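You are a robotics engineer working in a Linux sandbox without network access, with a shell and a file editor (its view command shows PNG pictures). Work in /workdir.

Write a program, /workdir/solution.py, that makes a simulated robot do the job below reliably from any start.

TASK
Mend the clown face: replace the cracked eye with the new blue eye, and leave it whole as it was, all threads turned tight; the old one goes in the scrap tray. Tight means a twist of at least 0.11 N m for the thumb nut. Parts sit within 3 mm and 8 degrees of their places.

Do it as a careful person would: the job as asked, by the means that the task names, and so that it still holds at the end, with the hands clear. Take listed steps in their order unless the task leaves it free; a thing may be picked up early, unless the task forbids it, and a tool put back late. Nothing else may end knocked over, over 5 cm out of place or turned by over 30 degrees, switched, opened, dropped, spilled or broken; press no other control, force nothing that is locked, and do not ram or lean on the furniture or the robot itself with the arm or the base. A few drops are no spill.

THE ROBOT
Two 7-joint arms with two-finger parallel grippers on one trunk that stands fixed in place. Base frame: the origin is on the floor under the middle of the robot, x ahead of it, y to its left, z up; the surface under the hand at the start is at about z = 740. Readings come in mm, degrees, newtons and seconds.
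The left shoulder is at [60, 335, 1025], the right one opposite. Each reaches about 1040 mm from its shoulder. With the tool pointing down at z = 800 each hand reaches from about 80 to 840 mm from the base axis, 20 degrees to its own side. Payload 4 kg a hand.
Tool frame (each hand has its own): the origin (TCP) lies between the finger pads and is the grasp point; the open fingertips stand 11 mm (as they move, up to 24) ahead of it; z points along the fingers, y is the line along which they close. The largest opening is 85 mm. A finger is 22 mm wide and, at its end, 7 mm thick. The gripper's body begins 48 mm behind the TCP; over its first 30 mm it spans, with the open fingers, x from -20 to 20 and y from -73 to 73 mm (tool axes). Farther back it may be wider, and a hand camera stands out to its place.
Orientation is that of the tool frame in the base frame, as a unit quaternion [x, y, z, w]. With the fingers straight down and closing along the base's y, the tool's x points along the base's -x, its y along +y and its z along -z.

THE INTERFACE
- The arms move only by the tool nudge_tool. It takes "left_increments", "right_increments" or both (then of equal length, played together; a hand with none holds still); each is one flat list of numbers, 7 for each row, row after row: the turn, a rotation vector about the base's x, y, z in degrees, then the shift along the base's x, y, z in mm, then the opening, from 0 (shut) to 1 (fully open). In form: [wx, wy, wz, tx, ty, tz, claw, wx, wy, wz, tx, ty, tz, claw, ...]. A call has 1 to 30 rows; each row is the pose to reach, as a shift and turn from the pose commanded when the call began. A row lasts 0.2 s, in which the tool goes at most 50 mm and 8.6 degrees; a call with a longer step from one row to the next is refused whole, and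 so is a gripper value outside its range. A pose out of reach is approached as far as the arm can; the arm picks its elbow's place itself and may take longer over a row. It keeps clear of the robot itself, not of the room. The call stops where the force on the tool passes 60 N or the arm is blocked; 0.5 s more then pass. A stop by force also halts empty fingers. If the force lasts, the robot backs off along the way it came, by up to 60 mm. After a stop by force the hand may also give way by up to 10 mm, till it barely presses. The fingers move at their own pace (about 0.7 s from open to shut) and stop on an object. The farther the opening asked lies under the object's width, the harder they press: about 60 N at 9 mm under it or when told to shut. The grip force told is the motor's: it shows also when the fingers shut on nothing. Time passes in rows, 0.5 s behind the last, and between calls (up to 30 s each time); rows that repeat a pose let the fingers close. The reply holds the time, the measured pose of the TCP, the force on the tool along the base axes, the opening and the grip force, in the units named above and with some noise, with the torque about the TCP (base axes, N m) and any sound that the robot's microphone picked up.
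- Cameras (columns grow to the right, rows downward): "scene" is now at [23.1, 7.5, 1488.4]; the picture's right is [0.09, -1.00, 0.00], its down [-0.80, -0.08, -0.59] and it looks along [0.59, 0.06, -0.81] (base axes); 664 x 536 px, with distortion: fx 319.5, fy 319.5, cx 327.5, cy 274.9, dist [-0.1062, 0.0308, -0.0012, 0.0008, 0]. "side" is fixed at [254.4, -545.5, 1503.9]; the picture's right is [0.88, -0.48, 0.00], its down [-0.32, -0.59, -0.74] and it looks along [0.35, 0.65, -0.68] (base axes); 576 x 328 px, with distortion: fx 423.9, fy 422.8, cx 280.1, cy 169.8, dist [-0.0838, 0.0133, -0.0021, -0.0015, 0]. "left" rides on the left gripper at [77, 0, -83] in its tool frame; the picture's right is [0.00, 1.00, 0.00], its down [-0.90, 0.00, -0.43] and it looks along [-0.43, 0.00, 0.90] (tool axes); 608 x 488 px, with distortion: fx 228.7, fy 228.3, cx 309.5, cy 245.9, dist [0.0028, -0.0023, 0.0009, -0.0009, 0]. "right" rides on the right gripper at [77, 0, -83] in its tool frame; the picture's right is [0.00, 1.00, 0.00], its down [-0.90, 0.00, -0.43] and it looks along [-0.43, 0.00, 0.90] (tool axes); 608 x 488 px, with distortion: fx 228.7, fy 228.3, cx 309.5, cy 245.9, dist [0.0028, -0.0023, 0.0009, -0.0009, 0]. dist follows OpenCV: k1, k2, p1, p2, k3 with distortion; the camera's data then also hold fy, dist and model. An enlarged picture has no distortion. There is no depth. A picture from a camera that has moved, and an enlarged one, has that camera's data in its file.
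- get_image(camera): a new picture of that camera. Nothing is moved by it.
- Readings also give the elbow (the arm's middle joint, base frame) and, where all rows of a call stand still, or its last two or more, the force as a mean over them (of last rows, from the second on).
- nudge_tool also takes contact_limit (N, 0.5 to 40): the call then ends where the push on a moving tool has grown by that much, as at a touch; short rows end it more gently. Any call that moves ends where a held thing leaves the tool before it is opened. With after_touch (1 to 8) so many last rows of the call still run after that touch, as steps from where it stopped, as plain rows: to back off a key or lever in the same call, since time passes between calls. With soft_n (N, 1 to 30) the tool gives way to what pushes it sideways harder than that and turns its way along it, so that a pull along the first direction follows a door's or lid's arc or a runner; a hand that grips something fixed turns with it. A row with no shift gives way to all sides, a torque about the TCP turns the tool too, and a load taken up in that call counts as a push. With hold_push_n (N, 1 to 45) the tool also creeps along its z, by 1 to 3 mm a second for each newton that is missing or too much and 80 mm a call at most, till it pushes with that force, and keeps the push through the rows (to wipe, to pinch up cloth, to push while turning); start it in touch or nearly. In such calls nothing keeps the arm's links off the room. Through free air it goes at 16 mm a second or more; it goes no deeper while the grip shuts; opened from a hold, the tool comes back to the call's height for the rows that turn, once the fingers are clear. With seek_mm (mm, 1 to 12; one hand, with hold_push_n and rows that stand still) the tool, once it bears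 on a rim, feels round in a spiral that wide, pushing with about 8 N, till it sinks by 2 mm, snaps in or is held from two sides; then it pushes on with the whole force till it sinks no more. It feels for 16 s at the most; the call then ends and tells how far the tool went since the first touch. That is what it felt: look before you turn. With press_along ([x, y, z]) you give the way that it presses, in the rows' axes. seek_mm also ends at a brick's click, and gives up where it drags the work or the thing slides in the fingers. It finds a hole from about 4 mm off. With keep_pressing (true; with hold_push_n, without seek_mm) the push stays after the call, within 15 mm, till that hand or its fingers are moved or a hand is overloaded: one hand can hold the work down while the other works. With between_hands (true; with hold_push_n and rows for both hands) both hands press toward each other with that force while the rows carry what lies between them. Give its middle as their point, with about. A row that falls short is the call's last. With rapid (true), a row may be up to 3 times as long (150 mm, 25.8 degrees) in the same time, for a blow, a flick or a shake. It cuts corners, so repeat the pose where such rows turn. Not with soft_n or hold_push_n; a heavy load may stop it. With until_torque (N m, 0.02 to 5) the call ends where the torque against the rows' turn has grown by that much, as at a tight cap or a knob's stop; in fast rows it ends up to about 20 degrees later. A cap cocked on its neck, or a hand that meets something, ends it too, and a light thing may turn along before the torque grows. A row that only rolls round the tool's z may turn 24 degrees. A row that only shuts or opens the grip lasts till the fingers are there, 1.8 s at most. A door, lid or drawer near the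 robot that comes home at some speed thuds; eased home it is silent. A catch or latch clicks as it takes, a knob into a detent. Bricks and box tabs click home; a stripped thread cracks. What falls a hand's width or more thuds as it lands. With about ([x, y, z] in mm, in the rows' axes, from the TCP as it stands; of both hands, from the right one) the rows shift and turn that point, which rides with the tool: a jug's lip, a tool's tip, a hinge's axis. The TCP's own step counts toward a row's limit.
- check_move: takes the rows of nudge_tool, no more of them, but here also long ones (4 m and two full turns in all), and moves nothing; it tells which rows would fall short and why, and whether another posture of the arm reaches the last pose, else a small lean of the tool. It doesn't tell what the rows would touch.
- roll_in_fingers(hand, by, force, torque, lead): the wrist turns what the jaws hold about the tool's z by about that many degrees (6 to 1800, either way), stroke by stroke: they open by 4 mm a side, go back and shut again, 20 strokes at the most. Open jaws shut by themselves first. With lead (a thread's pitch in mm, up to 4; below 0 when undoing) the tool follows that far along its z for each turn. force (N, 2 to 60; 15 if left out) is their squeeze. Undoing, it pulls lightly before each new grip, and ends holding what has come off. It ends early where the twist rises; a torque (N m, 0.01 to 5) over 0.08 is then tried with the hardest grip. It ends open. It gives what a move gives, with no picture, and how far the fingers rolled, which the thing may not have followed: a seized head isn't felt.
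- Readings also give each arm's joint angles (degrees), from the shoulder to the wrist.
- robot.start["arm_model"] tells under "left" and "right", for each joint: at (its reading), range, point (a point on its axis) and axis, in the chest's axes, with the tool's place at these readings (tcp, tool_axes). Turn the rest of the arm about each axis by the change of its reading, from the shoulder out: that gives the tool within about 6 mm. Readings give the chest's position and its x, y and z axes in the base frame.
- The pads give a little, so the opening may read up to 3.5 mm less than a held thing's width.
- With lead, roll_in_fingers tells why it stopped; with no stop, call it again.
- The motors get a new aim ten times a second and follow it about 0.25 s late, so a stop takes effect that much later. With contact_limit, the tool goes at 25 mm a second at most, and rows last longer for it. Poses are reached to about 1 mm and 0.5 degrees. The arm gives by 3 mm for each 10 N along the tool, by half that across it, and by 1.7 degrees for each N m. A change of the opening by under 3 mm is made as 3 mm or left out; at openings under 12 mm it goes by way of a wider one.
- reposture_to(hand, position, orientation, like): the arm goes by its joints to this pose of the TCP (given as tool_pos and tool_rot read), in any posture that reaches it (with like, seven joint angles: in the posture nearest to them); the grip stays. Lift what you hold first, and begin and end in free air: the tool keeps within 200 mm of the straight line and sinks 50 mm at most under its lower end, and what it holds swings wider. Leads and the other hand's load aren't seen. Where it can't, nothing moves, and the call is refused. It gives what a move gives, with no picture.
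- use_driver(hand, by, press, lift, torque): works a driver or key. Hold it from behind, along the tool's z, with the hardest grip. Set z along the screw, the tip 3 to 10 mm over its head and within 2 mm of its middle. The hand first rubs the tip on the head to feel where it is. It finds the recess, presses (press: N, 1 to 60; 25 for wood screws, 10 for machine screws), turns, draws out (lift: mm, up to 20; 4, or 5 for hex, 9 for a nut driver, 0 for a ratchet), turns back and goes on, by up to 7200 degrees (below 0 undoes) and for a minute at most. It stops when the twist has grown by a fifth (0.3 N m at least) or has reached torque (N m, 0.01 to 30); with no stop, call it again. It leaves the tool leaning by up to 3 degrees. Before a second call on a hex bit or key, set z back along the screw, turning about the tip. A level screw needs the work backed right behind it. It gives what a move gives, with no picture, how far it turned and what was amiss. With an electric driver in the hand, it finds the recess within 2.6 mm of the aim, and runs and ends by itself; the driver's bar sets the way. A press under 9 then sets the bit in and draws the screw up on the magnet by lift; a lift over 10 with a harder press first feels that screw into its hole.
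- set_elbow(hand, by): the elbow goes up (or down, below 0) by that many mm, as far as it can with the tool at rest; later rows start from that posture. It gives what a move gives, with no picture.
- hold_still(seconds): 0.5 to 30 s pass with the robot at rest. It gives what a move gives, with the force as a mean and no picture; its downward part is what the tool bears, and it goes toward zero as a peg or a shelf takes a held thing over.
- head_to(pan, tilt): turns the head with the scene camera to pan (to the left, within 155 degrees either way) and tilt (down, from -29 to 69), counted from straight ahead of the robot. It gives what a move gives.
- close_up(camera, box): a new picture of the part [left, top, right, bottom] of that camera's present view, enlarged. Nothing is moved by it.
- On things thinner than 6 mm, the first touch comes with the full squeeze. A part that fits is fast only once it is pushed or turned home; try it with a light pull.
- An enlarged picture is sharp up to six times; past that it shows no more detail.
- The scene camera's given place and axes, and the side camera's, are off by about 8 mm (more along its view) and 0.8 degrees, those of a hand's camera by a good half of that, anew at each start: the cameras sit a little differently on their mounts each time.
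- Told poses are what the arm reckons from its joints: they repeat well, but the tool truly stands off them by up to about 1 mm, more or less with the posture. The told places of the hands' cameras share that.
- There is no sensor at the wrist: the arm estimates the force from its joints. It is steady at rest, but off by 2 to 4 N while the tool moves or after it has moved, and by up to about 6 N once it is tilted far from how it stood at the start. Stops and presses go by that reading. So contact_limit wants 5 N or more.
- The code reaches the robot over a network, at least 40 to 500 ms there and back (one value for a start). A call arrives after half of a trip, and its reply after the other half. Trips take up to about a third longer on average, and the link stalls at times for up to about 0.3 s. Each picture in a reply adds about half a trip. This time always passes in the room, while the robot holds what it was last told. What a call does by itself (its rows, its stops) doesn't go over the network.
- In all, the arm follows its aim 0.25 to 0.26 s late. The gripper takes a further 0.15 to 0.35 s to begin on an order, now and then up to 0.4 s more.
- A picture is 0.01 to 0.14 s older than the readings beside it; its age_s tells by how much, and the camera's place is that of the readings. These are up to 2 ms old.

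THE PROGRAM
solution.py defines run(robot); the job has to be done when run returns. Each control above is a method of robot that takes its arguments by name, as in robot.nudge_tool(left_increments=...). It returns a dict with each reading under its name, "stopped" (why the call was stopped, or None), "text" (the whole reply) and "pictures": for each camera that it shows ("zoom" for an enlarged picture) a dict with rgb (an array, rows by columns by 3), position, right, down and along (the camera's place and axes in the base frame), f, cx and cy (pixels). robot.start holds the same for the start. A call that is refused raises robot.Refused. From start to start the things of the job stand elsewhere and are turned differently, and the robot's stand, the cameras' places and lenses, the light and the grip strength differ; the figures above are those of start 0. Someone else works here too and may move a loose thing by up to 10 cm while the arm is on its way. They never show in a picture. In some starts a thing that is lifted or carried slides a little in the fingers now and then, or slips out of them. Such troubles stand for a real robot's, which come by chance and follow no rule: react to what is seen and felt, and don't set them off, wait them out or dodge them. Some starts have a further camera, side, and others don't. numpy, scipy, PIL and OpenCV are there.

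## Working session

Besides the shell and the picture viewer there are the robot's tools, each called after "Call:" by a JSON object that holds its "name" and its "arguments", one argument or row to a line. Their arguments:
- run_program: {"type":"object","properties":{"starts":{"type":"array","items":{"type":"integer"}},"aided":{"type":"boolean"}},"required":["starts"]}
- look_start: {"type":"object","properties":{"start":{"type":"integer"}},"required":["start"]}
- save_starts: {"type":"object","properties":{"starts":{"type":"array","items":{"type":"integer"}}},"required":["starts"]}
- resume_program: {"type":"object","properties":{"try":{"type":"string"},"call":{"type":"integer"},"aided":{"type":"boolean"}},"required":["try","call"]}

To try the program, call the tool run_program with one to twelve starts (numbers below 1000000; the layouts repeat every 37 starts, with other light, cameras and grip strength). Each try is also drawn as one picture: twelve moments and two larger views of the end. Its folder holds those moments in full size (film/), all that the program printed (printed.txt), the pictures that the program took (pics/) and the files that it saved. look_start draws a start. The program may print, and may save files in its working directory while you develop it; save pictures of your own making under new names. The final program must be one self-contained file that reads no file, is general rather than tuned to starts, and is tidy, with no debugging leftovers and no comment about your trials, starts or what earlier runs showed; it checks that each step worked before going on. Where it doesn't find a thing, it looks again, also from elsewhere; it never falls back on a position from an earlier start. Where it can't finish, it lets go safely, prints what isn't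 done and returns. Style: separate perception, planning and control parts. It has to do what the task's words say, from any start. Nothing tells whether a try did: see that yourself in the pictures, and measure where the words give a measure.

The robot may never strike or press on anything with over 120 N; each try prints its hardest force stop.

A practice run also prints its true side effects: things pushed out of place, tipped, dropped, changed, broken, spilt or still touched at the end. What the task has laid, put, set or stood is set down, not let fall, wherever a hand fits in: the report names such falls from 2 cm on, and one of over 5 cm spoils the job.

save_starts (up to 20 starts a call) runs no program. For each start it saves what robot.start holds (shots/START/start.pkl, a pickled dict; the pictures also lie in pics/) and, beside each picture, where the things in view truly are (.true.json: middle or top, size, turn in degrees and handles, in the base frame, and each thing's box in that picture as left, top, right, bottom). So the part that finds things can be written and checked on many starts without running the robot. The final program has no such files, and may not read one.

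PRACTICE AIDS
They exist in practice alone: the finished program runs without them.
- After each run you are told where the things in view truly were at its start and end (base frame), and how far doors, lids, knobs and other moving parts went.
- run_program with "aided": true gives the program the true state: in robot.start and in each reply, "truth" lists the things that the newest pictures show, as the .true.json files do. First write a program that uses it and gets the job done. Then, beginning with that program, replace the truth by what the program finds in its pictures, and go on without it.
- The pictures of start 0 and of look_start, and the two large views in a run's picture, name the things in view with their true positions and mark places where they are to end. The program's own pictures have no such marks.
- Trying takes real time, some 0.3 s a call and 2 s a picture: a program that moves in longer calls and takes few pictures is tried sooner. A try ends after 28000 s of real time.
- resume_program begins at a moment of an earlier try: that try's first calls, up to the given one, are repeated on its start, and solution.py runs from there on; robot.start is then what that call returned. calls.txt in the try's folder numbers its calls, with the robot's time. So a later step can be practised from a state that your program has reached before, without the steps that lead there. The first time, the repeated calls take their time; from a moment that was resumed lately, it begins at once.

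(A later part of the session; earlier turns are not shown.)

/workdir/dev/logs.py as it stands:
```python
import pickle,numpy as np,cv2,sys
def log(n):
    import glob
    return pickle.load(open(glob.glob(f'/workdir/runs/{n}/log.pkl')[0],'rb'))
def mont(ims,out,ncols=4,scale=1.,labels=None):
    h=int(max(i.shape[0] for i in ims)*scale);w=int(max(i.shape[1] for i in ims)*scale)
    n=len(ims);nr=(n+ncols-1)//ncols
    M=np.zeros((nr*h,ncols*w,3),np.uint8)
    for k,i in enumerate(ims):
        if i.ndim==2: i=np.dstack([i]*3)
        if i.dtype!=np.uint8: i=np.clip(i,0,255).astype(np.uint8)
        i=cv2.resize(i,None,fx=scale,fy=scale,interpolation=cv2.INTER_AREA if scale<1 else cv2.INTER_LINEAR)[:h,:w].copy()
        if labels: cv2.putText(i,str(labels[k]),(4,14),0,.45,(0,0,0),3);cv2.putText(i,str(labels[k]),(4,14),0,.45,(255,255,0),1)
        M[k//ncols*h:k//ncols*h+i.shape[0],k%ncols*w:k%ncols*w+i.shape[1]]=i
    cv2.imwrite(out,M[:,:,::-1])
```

View /workdir/m0.png

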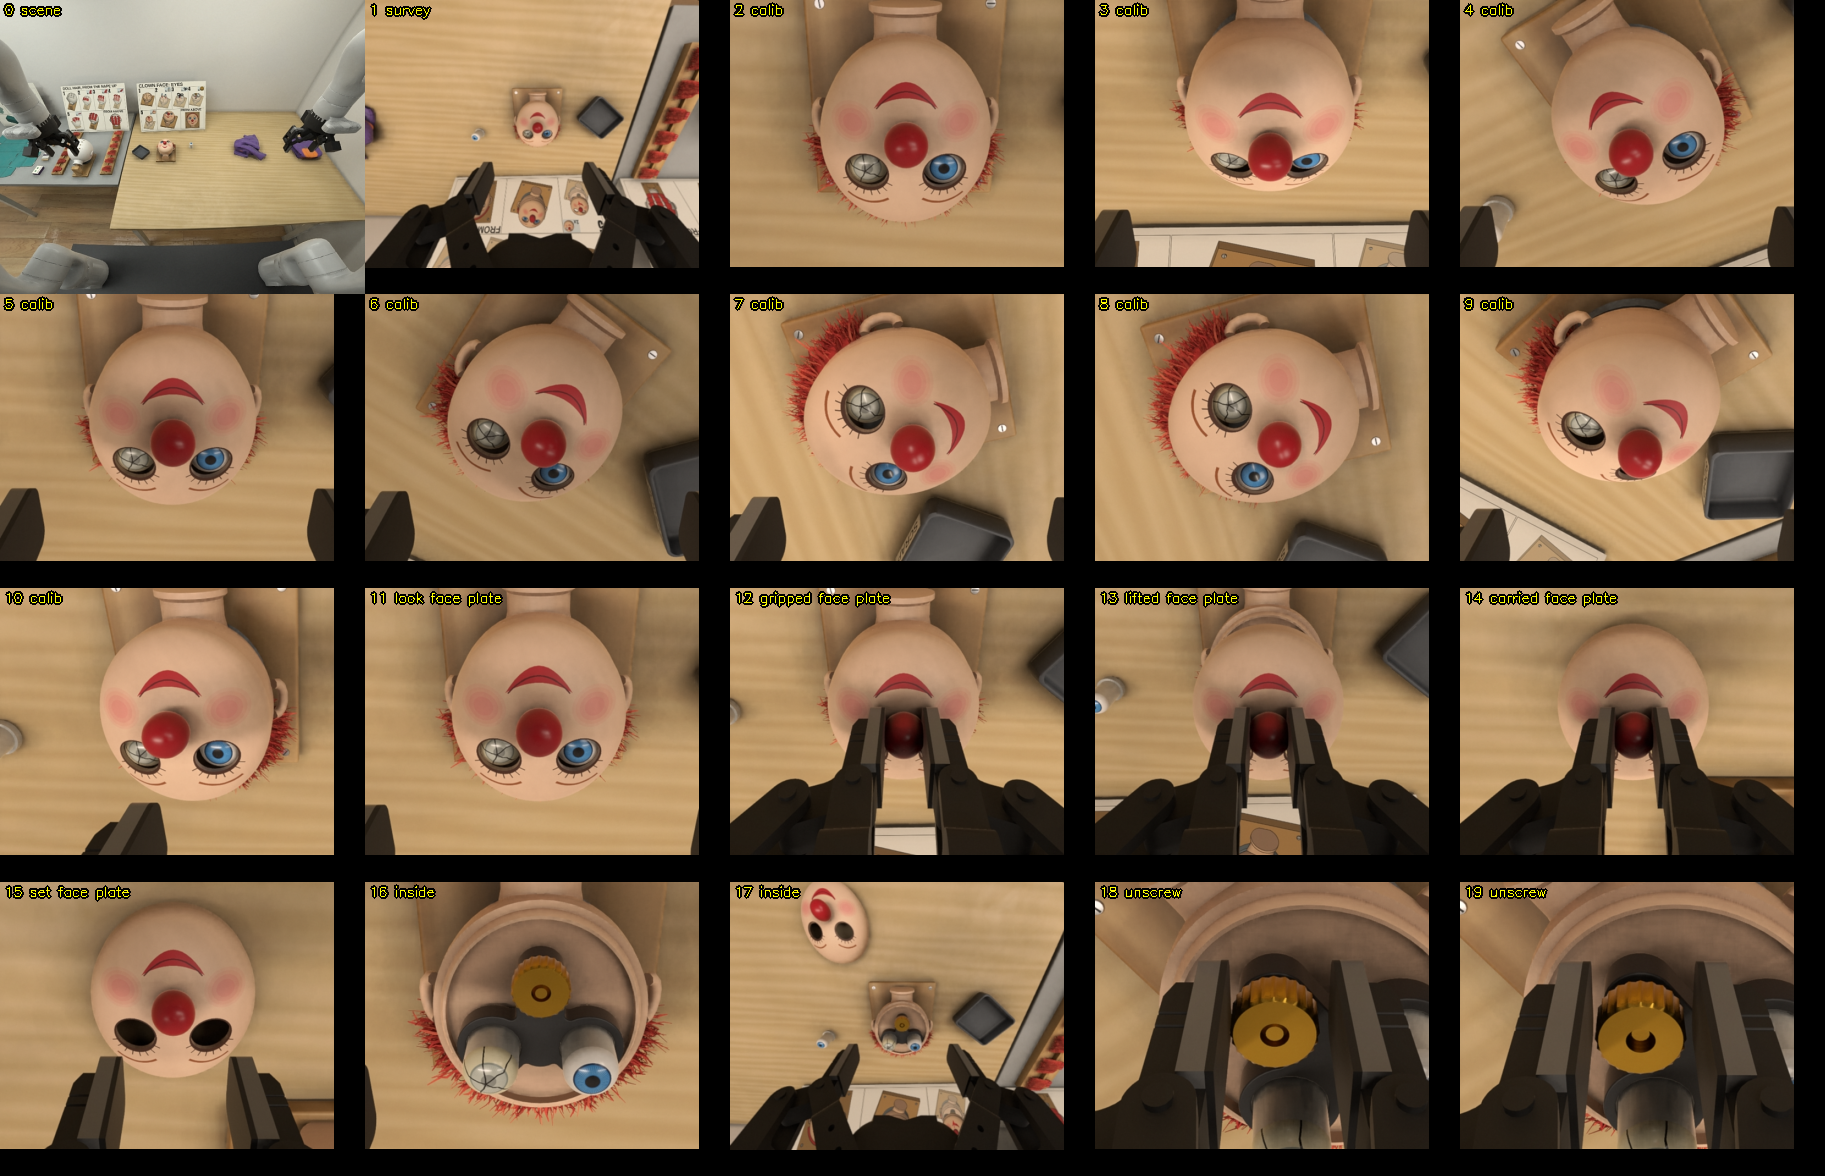

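View /workdir/m1.png

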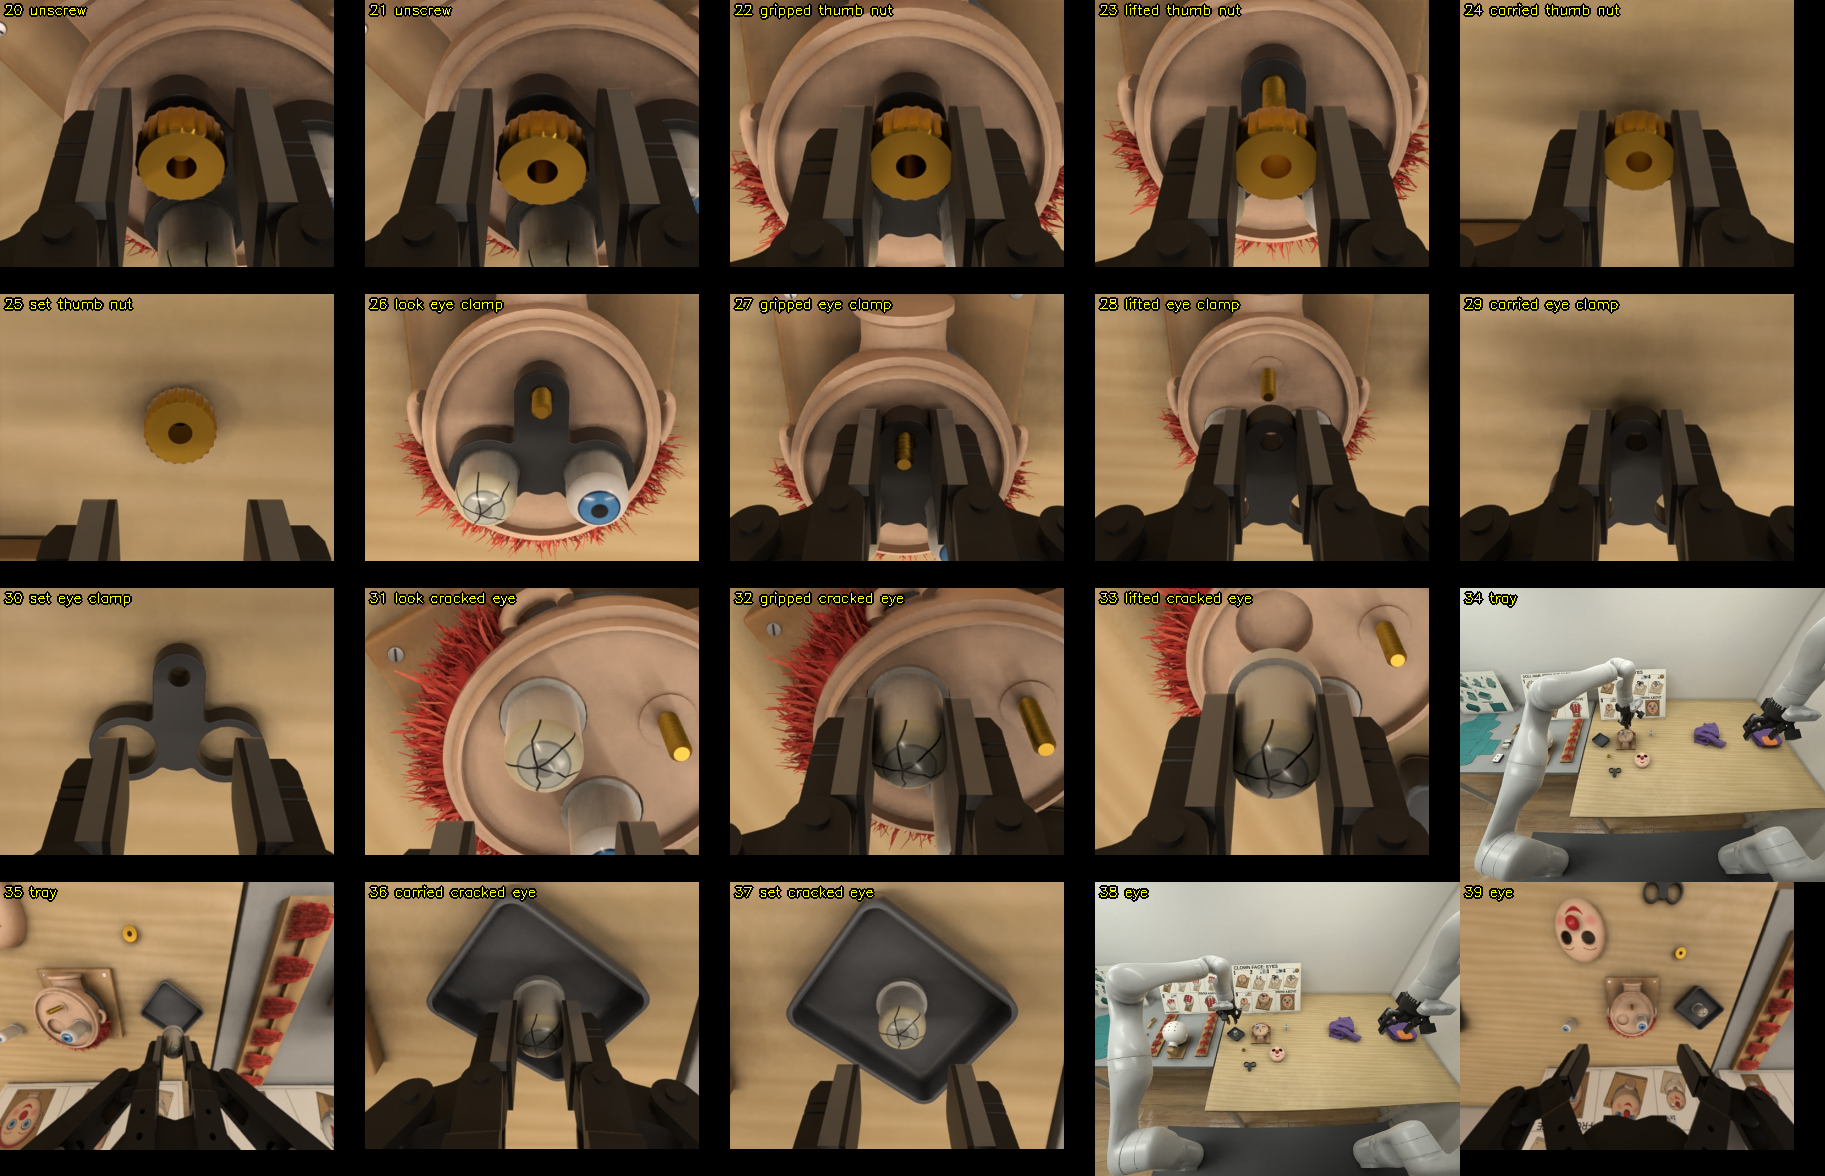

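View /workdir/m2.png

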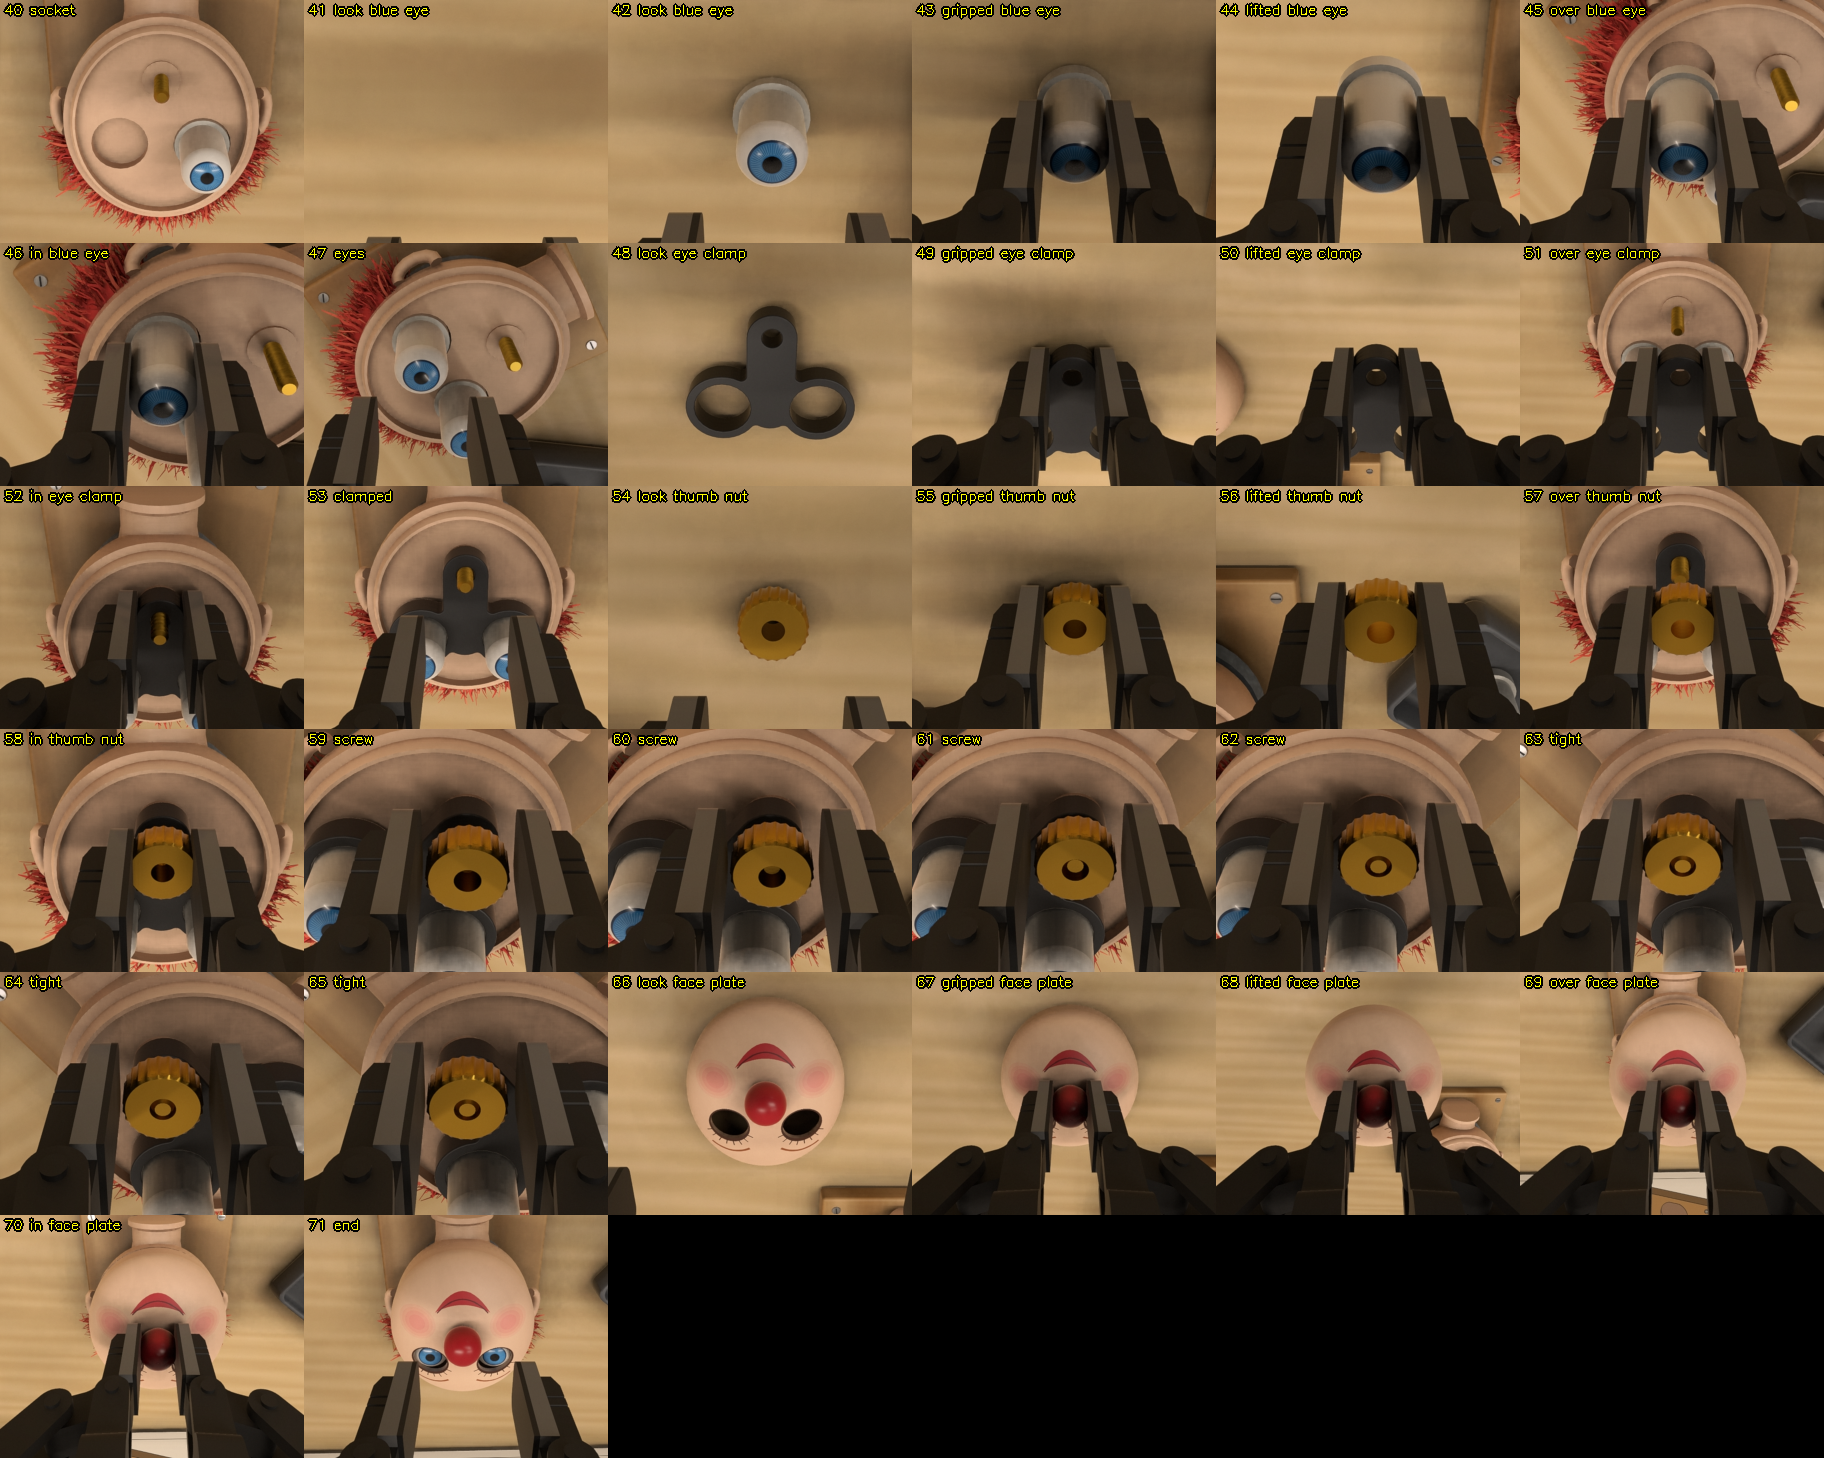

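```bash
cd /workdir; python3 -c "
import sys;sys.path.insert(0,'dev')
from logs import *
ims=[];lab=[]
for s in (2,8,18):
    L=log(f'015_start{s}')
    for tag,k in (('survey',0),('calib',3),('inside',0),('lifted thumb nut',0),('look blue eye',-1),('lifted blue eye',0),('look eye clamp',-1),('lifted eye clamp',-1),('look thumb nut',-1),('lifted face plate',-1),('eye',1),('tight',0)):
        e=[e for e in L if e['tag']==tag][k]; ims.append(e['pic']['rgb']);lab.append(f'{s} {tag}')
mont(ims,'m0.png',6,.5,lab)
"
```

```text
(no output)
```

View /workdir/m0.png

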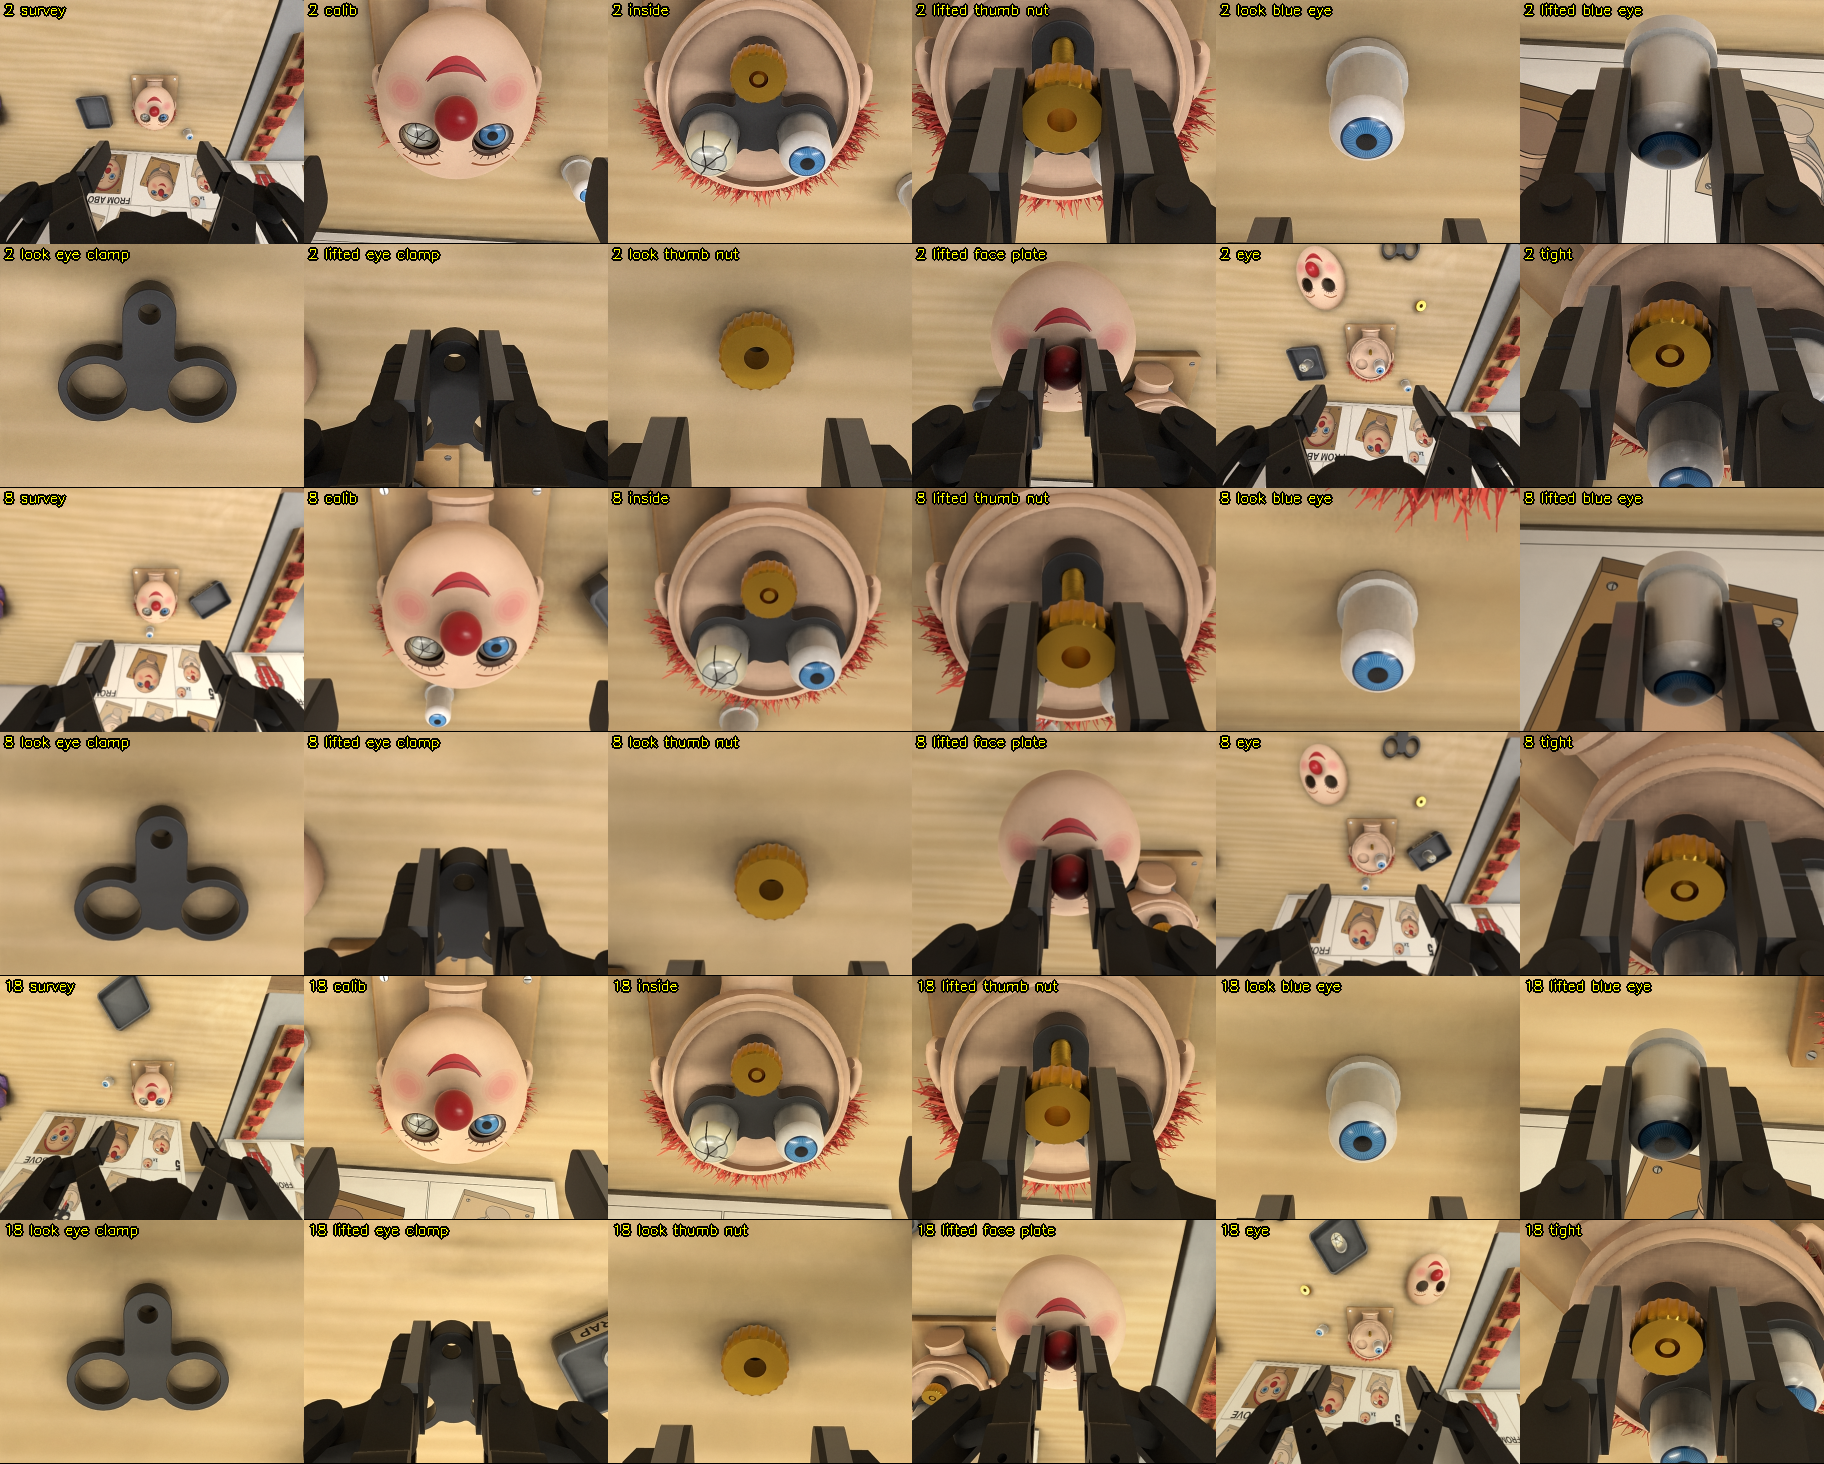

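```bash
cd /workdir; (cat dev/base.py dev/collect.py; cat <<'EOF'
_run=run
def run(robot):
    import sys,traceback
    old=sys.stdout; sys.stdout=open('out.txt','w')
    try: _run(robot)
    except Exception: traceback.print_exc(file=sys.stdout)
    finally: sys.stdout.close(); sys.stdout=old
EOF
) > solution.py; df -h /workdir | tail -1; du -sh runs/015_start1
```

```text
/dev/vda        252G  2.0G   80G   3% /
89M	runs/015_start1
```

Call:
{"name": "run_program", "arguments": {
  "starts": [3,4,6,7,9,12,13,16],
  "aided": true
}}

```text
start 3: the program ran to its end; ended at 460 s after 222 calls; force stops 0; side effects: none; picture: runs/017_start3/film.png
truly, at the start (base frame, mm): blue eye middle [664.0, 3.0, 804.0], turned -90.0 degrees; blue eye middle [529.0, 108.0, 757.0], turned -92.0 degrees; face plate middle [655.0, -15.0, 818.0], turned -90.0 degrees; mend scrap top [504.0, -57.0, 744.0], turned 33.0 degrees; scrap tray middle [504.0, -57.0, 751.0], turned 33.0 degrees; pinned hair strip middle [535.0, 304.0, 756.0], turned 0.0 degrees; pinned hair strip middle [591.0, 304.0, 756.0], turned 0.0 degrees; pinned hair strip middle [647.0, 304.0, 756.0], turned 0.0 degrees
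truly, at the end (base frame, mm): blue eye middle [664.0, 3.0, 804.0], turned -90.0 degrees; blue eye middle [664.0, -33.0, 804.0], turned -159.0 degrees; face plate middle [655.0, -15.0, 819.0], turned -87.0 degrees; cracked eye middle [505.0, -57.0, 761.0], turned -30.0 degrees; mend scrap top [504.0, -57.0, 744.0], turned 33.0 degrees; scrap tray middle [504.0, -57.0, 751.0], turned 33.0 degrees; leaflet middle [899.0, -6.0, 873.0], turned -90.0 degrees; pinned hair strip middle [647.0, 304.0, 756.0], turned 0.0 degrees; pinned hair strip middle [591.0, 304.0, 756.0], turned 0.0 degrees; pinned hair strip middle [703.0, 304.0, 756.0], turned 0.0 degrees; pinned hair strip middle [535.0, 304.0, 756.0], turned 0.0 degrees; pinned hair strip middle [759.0, 304.0, 756.0], turned 0.0 degrees; pinned hair strip middle [815.0, 304.0, 756.0], turned 0.0 degrees

start 4: the program ran to its end; ended at 443 s after 228 calls; force stops 2, the hardest at 67 N; side effects: none; picture: runs/017_start4/film.png
truly, at the start (base frame, mm): blue eye middle [614.0, 53.0, 804.0], turned -90.0 degrees; blue eye middle [562.0, 183.0, 757.0], turned 152.0 degrees; face plate middle [605.0, 35.0, 818.0], turned -90.0 degrees; mend scrap top [528.0, -114.0, 744.0], turned -97.0 degrees; pinned hair strip middle [485.0, 354.0, 756.0], turned 0.0 degrees; pinned hair strip middle [541.0, 354.0, 756.0], turned 0.0 degrees; pinned hair strip middle [597.0, 354.0, 756.0], turned 0.0 degrees; pinned hair strip middle [653.0, 354.0, 756.0], turned 0.0 degrees; scrap tray middle [528.0, -114.0, 751.0], turned -97.0 degrees; pinned hair strip middle [709.0, 354.0, 756.0], turned 0.0 degrees; pinned hair strip middle [765.0, 354.0, 756.0], turned 0.0 degrees
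truly, at the end (base frame, mm): blue eye middle [614.0, 53.0, 804.0], turned -90.0 degrees; blue eye middle [673.0, 94.0, 751.0], turned -170.0 degrees; eye clamp middle [602.0, 34.0, 797.0], turned -91.0 degrees; thumb nut middle [584.0, 35.0, 807.0], turned -105.0 degrees; face plate middle [605.0, 35.0, 818.0], turned -90.0 degrees; cracked eye middle [613.0, 17.0, 804.0], turned -82.0 degrees; mend scrap top [528.0, -114.0, 744.0], turned -97.0 degrees; scrap tray middle [528.0, -114.0, 751.0], turned -97.0 degrees; leaflet middle [830.0, -28.0, 873.0], turned -106.0 degrees; pinned hair strip middle [597.0, 354.0, 756.0], turned 0.0 degrees; pinned hair strip middle [541.0, 354.0, 756.0], turned 0.0 degrees; pinned hair strip middle [653.0, 354.0, 756.0], turned 0.0 degrees; pinned hair strip middle [485.0, 354.0, 756.0], turned 0.0 degrees; pinned hair strip middle [709.0, 354.0, 756.0], turned 0.0 degrees; pinned hair strip middle [765.0, 354.0, 756.0], turned 0.0 degrees; purple doll t-shirt middle [633.0, -452.0, 761.0], its own corners (two of the hem, then the upper outer ends) [[572.0, -531.0, 742.0], [622.0, -516.0, 762.0], [727.0, -531.0, 743.0], [596.0, -359.0, 741.0]], the middle of its top edge [720.0, -481.0, 748.0], 26% lying open

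start 6: the program ran to its end; ended at 466 s after 229 calls; force stops 0; side effects: none; picture: runs/017_start6/film.png
truly, at the start (base frame, mm): blue eye middle [678.0, 204.0, 757.0], turned 167.0 degrees; face plate middle [655.0, 35.0, 818.0], turned -90.0 degrees; cracked eye middle [664.0, 17.0, 804.0], turned -90.0 degrees; mend scrap top [540.0, 98.0, 744.0], turned -101.0 degrees; pinned hair strip middle [535.0, 354.0, 756.0], turned 0.0 degrees; pinned hair strip middle [591.0, 354.0, 756.0], turned 0.0 degrees; pinned hair strip middle [647.0, 354.0, 756.0], turned 0.0 degrees; scrap tray middle [540.0, 98.0, 751.0], turned -101.0 degrees; pinned hair strip middle [703.0, 354.0, 756.0], turned 0.0 degrees; pinned hair strip middle [759.0, 354.0, 756.0], turned 0.0 degrees; pinned hair strip middle [815.0, 354.0, 756.0], turned 0.0 degrees
truly, at the end (base frame, mm): blue eye middle [664.0, 53.0, 804.0], turned -90.0 degrees; blue eye middle [664.0, 17.0, 804.0], turned -133.0 degrees; eye clamp middle [415.0, 98.0, 744.0], turned -89.0 degrees; face plate middle [655.0, 35.0, 818.0], turned -90.0 degrees; cracked eye middle [540.0, 98.0, 761.0], turned -149.0 degrees; mend scrap top [540.0, 98.0, 744.0], turned -101.0 degrees; scrap tray middle [540.0, 98.0, 751.0], turned -101.0 degrees; leaflet middle [899.0, -10.0, 873.0], turned -98.0 degrees; pinned hair strip middle [647.0, 354.0, 756.0], turned 0.0 degrees; pinned hair strip middle [591.0, 354.0, 756.0], turned 0.0 degrees; pinned hair strip middle [703.0, 354.0, 756.0], turned 0.0 degrees; pinned hair strip middle [535.0, 354.0, 756.0], turned 0.0 degrees; pinned hair strip middle [759.0, 354.0, 756.0], turned 0.0 degrees; pinned hair strip middle [815.0, 354.0, 756.0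], turned 0.0 degrees; purple doll t-shirt middle [683.0, -452.0, 761.0], its own corners (two of the hem, then the upper outer ends) [[622.0, -531.0, 742.0], [672.0, -516.0, 762.0], [777.0, -531.0, 743.0], [646.0, -359.0, 741.0]], the middle of its top edge [770.0, -481.0, 748.0], 26% lying open

start 7: the program ran to its end; ended at 487 s after 226 calls; force stops 0; side effects: none; picture: runs/017_start7/film.png
truly, at the start (base frame, mm): blue eye middle [664.0, 53.0, 804.0], turned -90.0 degrees; blue eye middle [495.0, 137.0, 757.0], turned -37.0 degrees; face plate middle [655.0, 35.0, 818.0], turned -90.0 degrees; cracked eye middle [664.0, 17.0, 804.0], turned -90.0 degrees; mend scrap top [713.0, -84.0, 744.0], turned 7.0 degrees; pinned hair strip middle [535.0, 354.0, 756.0], turned 0.0 degrees; pinned hair strip middle [591.0, 354.0, 756.0], turned 0.0 degrees; pinned hair strip middle [647.0, 354.0, 756.0], turned 0.0 degrees; scrap tray middle [713.0, -84.0, 751.0], turned 7.0 degrees
truly, at the end (base frame, mm): blue eye middle [664.0, 53.0, 804.0], turned -90.0 degrees; blue eye middle [664.0, 17.0, 804.0], turned 23.0 degrees; thumb nut middle [634.0, 35.0, 807.0], turned -103.0 degrees; face plate middle [655.0, 35.0, 818.0], turned -91.0 degrees; cracked eye middle [724.0, -83.0, 761.0], turned -148.0 degrees; mend scrap top [713.0, -84.0, 744.0], turned 7.0 degrees; scrap tray middle [713.0, -84.0, 751.0], turned 7.0 degrees; leaflet middle [910.0, 16.0, 873.0], turned -85.0 degrees; pinned hair strip middle [647.0, 354.0, 756.0], turned 0.0 degrees; pinned hair strip middle [591.0, 354.0, 756.0], turned 0.0 degrees; pinned hair strip middle [703.0, 354.0, 756.0], turned 0.0 degrees; pinned hair strip middle [535.0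, 354.0, 756.0], turned 0.0 degrees; pinned hair strip middle [759.0, 354.0, 756.0], turned 0.0 degrees; pinned hair strip middle [815.0, 354.0, 756.0], turned 0.0 degrees; purple doll t-shirt middle [683.0, -452.0, 761.0], its own corners (two of the hem, then the upper outer ends) [[622.0, -531.0, 742.0], [672.0, -516.0, 762.0], [777.0, -531.0, 743.0], [646.0, -359.0, 741.0]], the middle of its top edge [770.0, -481.0, 748.0], 26% lying open

start 9: the program ran to its end; ended at 434 s after 224 calls; force stops 0; side effects: none; picture: runs/017_start9/film.png
truly, at the start (base frame, mm): blue eye middle [614.0, 3.0, 804.0], turned -90.0 degrees; blue eye middle [627.0, 150.0, 757.0], turned -8.0 degrees; face plate middle [605.0, -15.0, 818.0], turned -90.0 degrees; cracked eye middle [614.0, -33.0, 804.0], turned -90.0 degrees; mend scrap top [582.0, -158.0, 744.0], turned -146.0 degrees; pinned hair strip middle [485.0, 304.0, 756.0], turned 0.0 degrees; pinned hair strip middle [541.0, 304.0, 756.0], turned 0.0 degrees; pinned hair strip middle [597.0, 304.0, 756.0], turned 0.0 degrees; pinned hair strip middle [653.0, 304.0, 756.0], turned 0.0 degrees; pinned hair strip middle [709.0, 304.0, 756.0], turned 0.0 degrees; pinned hair strip middle [765.0, 304.0, 756.0], turned 0.0 degrees; scrap tray middle [582.0, -158.0, 751.0], turned -146.0 degrees; leaflet middle [778.0, -42.0, 873.0], turned -89.0 degrees
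truly, at the end (base frame, mm): blue eye middle [614.0, 4.0, 804.0], turned -90.0 degrees; blue eye middle [614.0, -32.0, 804.0], turned -62.0 degrees; face plate middle [605.0, -15.0, 818.0], turned -90.0 degrees; cracked eye middle [582.0, -158.0, 761.0], turned -33.0 degrees; mend scrap top [582.0, -158.0, 744.0], turned -146.0 degrees; leaflet middle [778.0, -42.0, 873.0], turned -89.0 degrees; scrap tray middle [582.0, -158.0, 751.0], turned -146.0 degrees; pinned hair strip middle [485.0, 304.0, 756.0], turned 0.0 degrees; pinned hair strip middle [597.0, 304.0, 756.0], turned 0.0 degrees; pinned hair strip middle [541.0, 304.0, 756.0], turned 0.0 degrees; pinned hair strip middle [653.0, 304.0, 756.0], turned 0.0 degrees; pinned hair strip middle [709.0, 304.0, 756.0], turned 0.0 degrees; pinned hair strip middle [765.0, 304.0, 756.0], turned 0.0 degrees

start 12: the program ran to its end; ended at 466 s after 226 calls; force stops 0; side effects: none; picture: runs/017_start12/film.png
truly, at the start (base frame, mm): blue eye middle [664.0, 103.0, 804.0], turned -90.0 degrees; blue eye middle [750.0, 124.0, 757.0], turned -104.0 degrees; face plate middle [655.0, 85.0, 818.0], turned -90.0 degrees; cracked eye middle [664.0, 67.0, 804.0], turned -90.0 degrees; mend scrap top [621.0, -55.0, 744.0], turned -114.0 degrees; pinned hair strip middle [535.0, 404.0, 756.0], turned 0.0 degrees; pinned hair strip middle [591.0, 404.0, 756.0], turned 0.0 degrees; pinned hair strip middle [647.0, 404.0, 756.0], turned 0.0 degrees; pinned hair strip middle [703.0, 404.0, 756.0], turned 0.0 degrees; scrap tray middle [621.0, -55.0, 751.0], turned -114.0 degrees; pinned hair strip middle [759.0, 404.0, 756.0], turned 0.0 degrees
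truly, at the end (base frame, mm):

start 13: the program ran to its end; ended at 468 s after 225 calls; force stops 0; side effects: none; picture: runs/017_start13/film.png
truly, at the start (base frame, mm): blue eye middle [664.0, -97.0, 804.0], turned -90.0 degrees; blue eye middle [668.0, -14.0, 757.0], turned -150.0 degrees; face plate middle [655.0, -115.0, 818.0], turned -90.0 degrees; cracked eye middle [664.0, -133.0, 804.0], turned -90.0 degrees; mend scrap top [467.0, -76.0, 744.0], turned 50.0 degrees; pinned hair strip middle [535.0, 204.0, 756.0], turned 0.0 degrees; pinned hair strip middle [591.0, 204.0, 756.0], turned 0.0 degrees; pinned hair strip middle [647.0, 204.0, 756.0], turned 0.0 degrees; pinned hair strip middle [703.0, 204.0, 756.0], turned 0.0 degrees; pinned hair strip middle [759.0, 204.0, 756.0], turned 0.0 degrees; scrap tray middle [467.0, -76.0, 751.0], turned 50.0 degrees; pinned hair strip middle [815.0, 204.0, 756.0], turned 0.0 degrees
truly, at the end (base frame, mm): blue eye middle [664.0, -97.0, 804.0], turned -88.0 degrees; blue eye middle [730.0, -146.0, 751.0], turned 87.0 degrees; face plate middle [655.0, -115.0, 818.0], turned -92.0 degrees; cracked eye middle [664.0, -133.0, 804.0], turned -103.0 degrees; mend scrap top [467.0, -76.0, 744.0], turned 50.0 degrees; scrap tray middle [467.0, -76.0, 751.0], turned 50.0 degrees; leaflet middle [874.0, -121.0, 873.0], turned -86.0 degrees; pinned hair strip middle [647.0, 204.0, 756.0], turned 0.0 degrees; pinned hair strip middle [591.0, 204.0, 756.0], turned 0.0 degrees; pinned hair strip middle [703.0, 204.0, 756.0], turned 0.0 degrees; pinned hair strip middle [535.0, 204.0, 756.0], turned 0.0 degrees; pinned hair strip middle [759.0, 204.0, 756.0], turned 0.0 degrees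; pinned hair strip middle [815.0, 204.0, 756.0], turned 0.0 degrees; doll eye box middle [535.0, 620.0, 748.0], turned -6.0 degrees

start 16: the program ran to its end; ended at 441 s after 222 calls; force stops 0; side effects: none; picture: runs/017_start16/film.png
truly, at the start (base frame, mm): blue eye middle [614.0, -47.0, 804.0], turned -90.0 degrees; blue eye middle [656.0, -184.0, 757.0], turned 80.0 degrees; face plate middle [605.0, -65.0, 818.0], turned -90.0 degrees; cracked eye middle [614.0, -83.0, 804.0], turned -90.0 degrees; mend scrap top [448.0, -94.0, 744.0], turned -85.0 degrees; purple doll t-shirt middle [633.0, -552.0, 761.0], its own corners (two of the hem, then the upper outer ends) [[572.0, -631.0, 742.0], [622.0, -616.0, 762.0], [727.0, -631.0, 743.0], [596.0, -459.0, 741.0]], the middle of its top edge [720.0, -581.0, 748.0], 26% lying open; pinned hair strip middle [485.0, 254.0, 756.0], turned 0.0 degrees; scrap tray middle [448.0, -94.0, 751.0], turned -85.0 degrees; pinned hair strip middle [541.0, 254.0, 756.0], turned 0.0 degrees; leaflet middle [793.0, -141.0, 873.0], turned -90.0 degrees; pinned hair strip middle [597.0, 254.0, 756.0], turned 0.0 degrees; pinned hair strip middle [653.0, 254.0, 756.0], turned 0.0 degrees
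truly, at the end (base frame, mm): blue eye middle [614.0, -47.0, 804.0], turned -90.0 degrees; blue eye middle [614.0, -83.0, 804.0], turned 20.0 degrees; face plate middle [605.0, -65.0, 818.0], turned -90.0 degrees; cracked eye middle [448.0, -94.0, 761.0], turned -33.0 degrees; mend scrap top [448.0, -94.0, 744.0], turned -85.0 degrees; scrap tray middle [448.0, -94.0, 751.0], turned -85.0 degrees; leaflet middle [793.0, -141.0, 873.0], turned -90.0 degrees; pinned hair strip middle [597.0, 254.0, 756.0], turned 0.0 degrees; pinned hair strip middle [541.0, 254.0, 756.0], turned 0.0 degrees; pinned hair strip middle [653.0, 254.0, 756.0], turned 0.0 degrees; pinned hair strip middle [485.0, 254.0, 756.0], turned 0.0 degrees; pinned hair strip middle [709.0, 254.0, 756.0], turned 0.0 degrees; pinned hair strip middle [765.0, 254.0, 756.0], turned 0.0 degrees; doll eye box middle [485.0, 670.0, 748.0], turned -6.0 degrees
```

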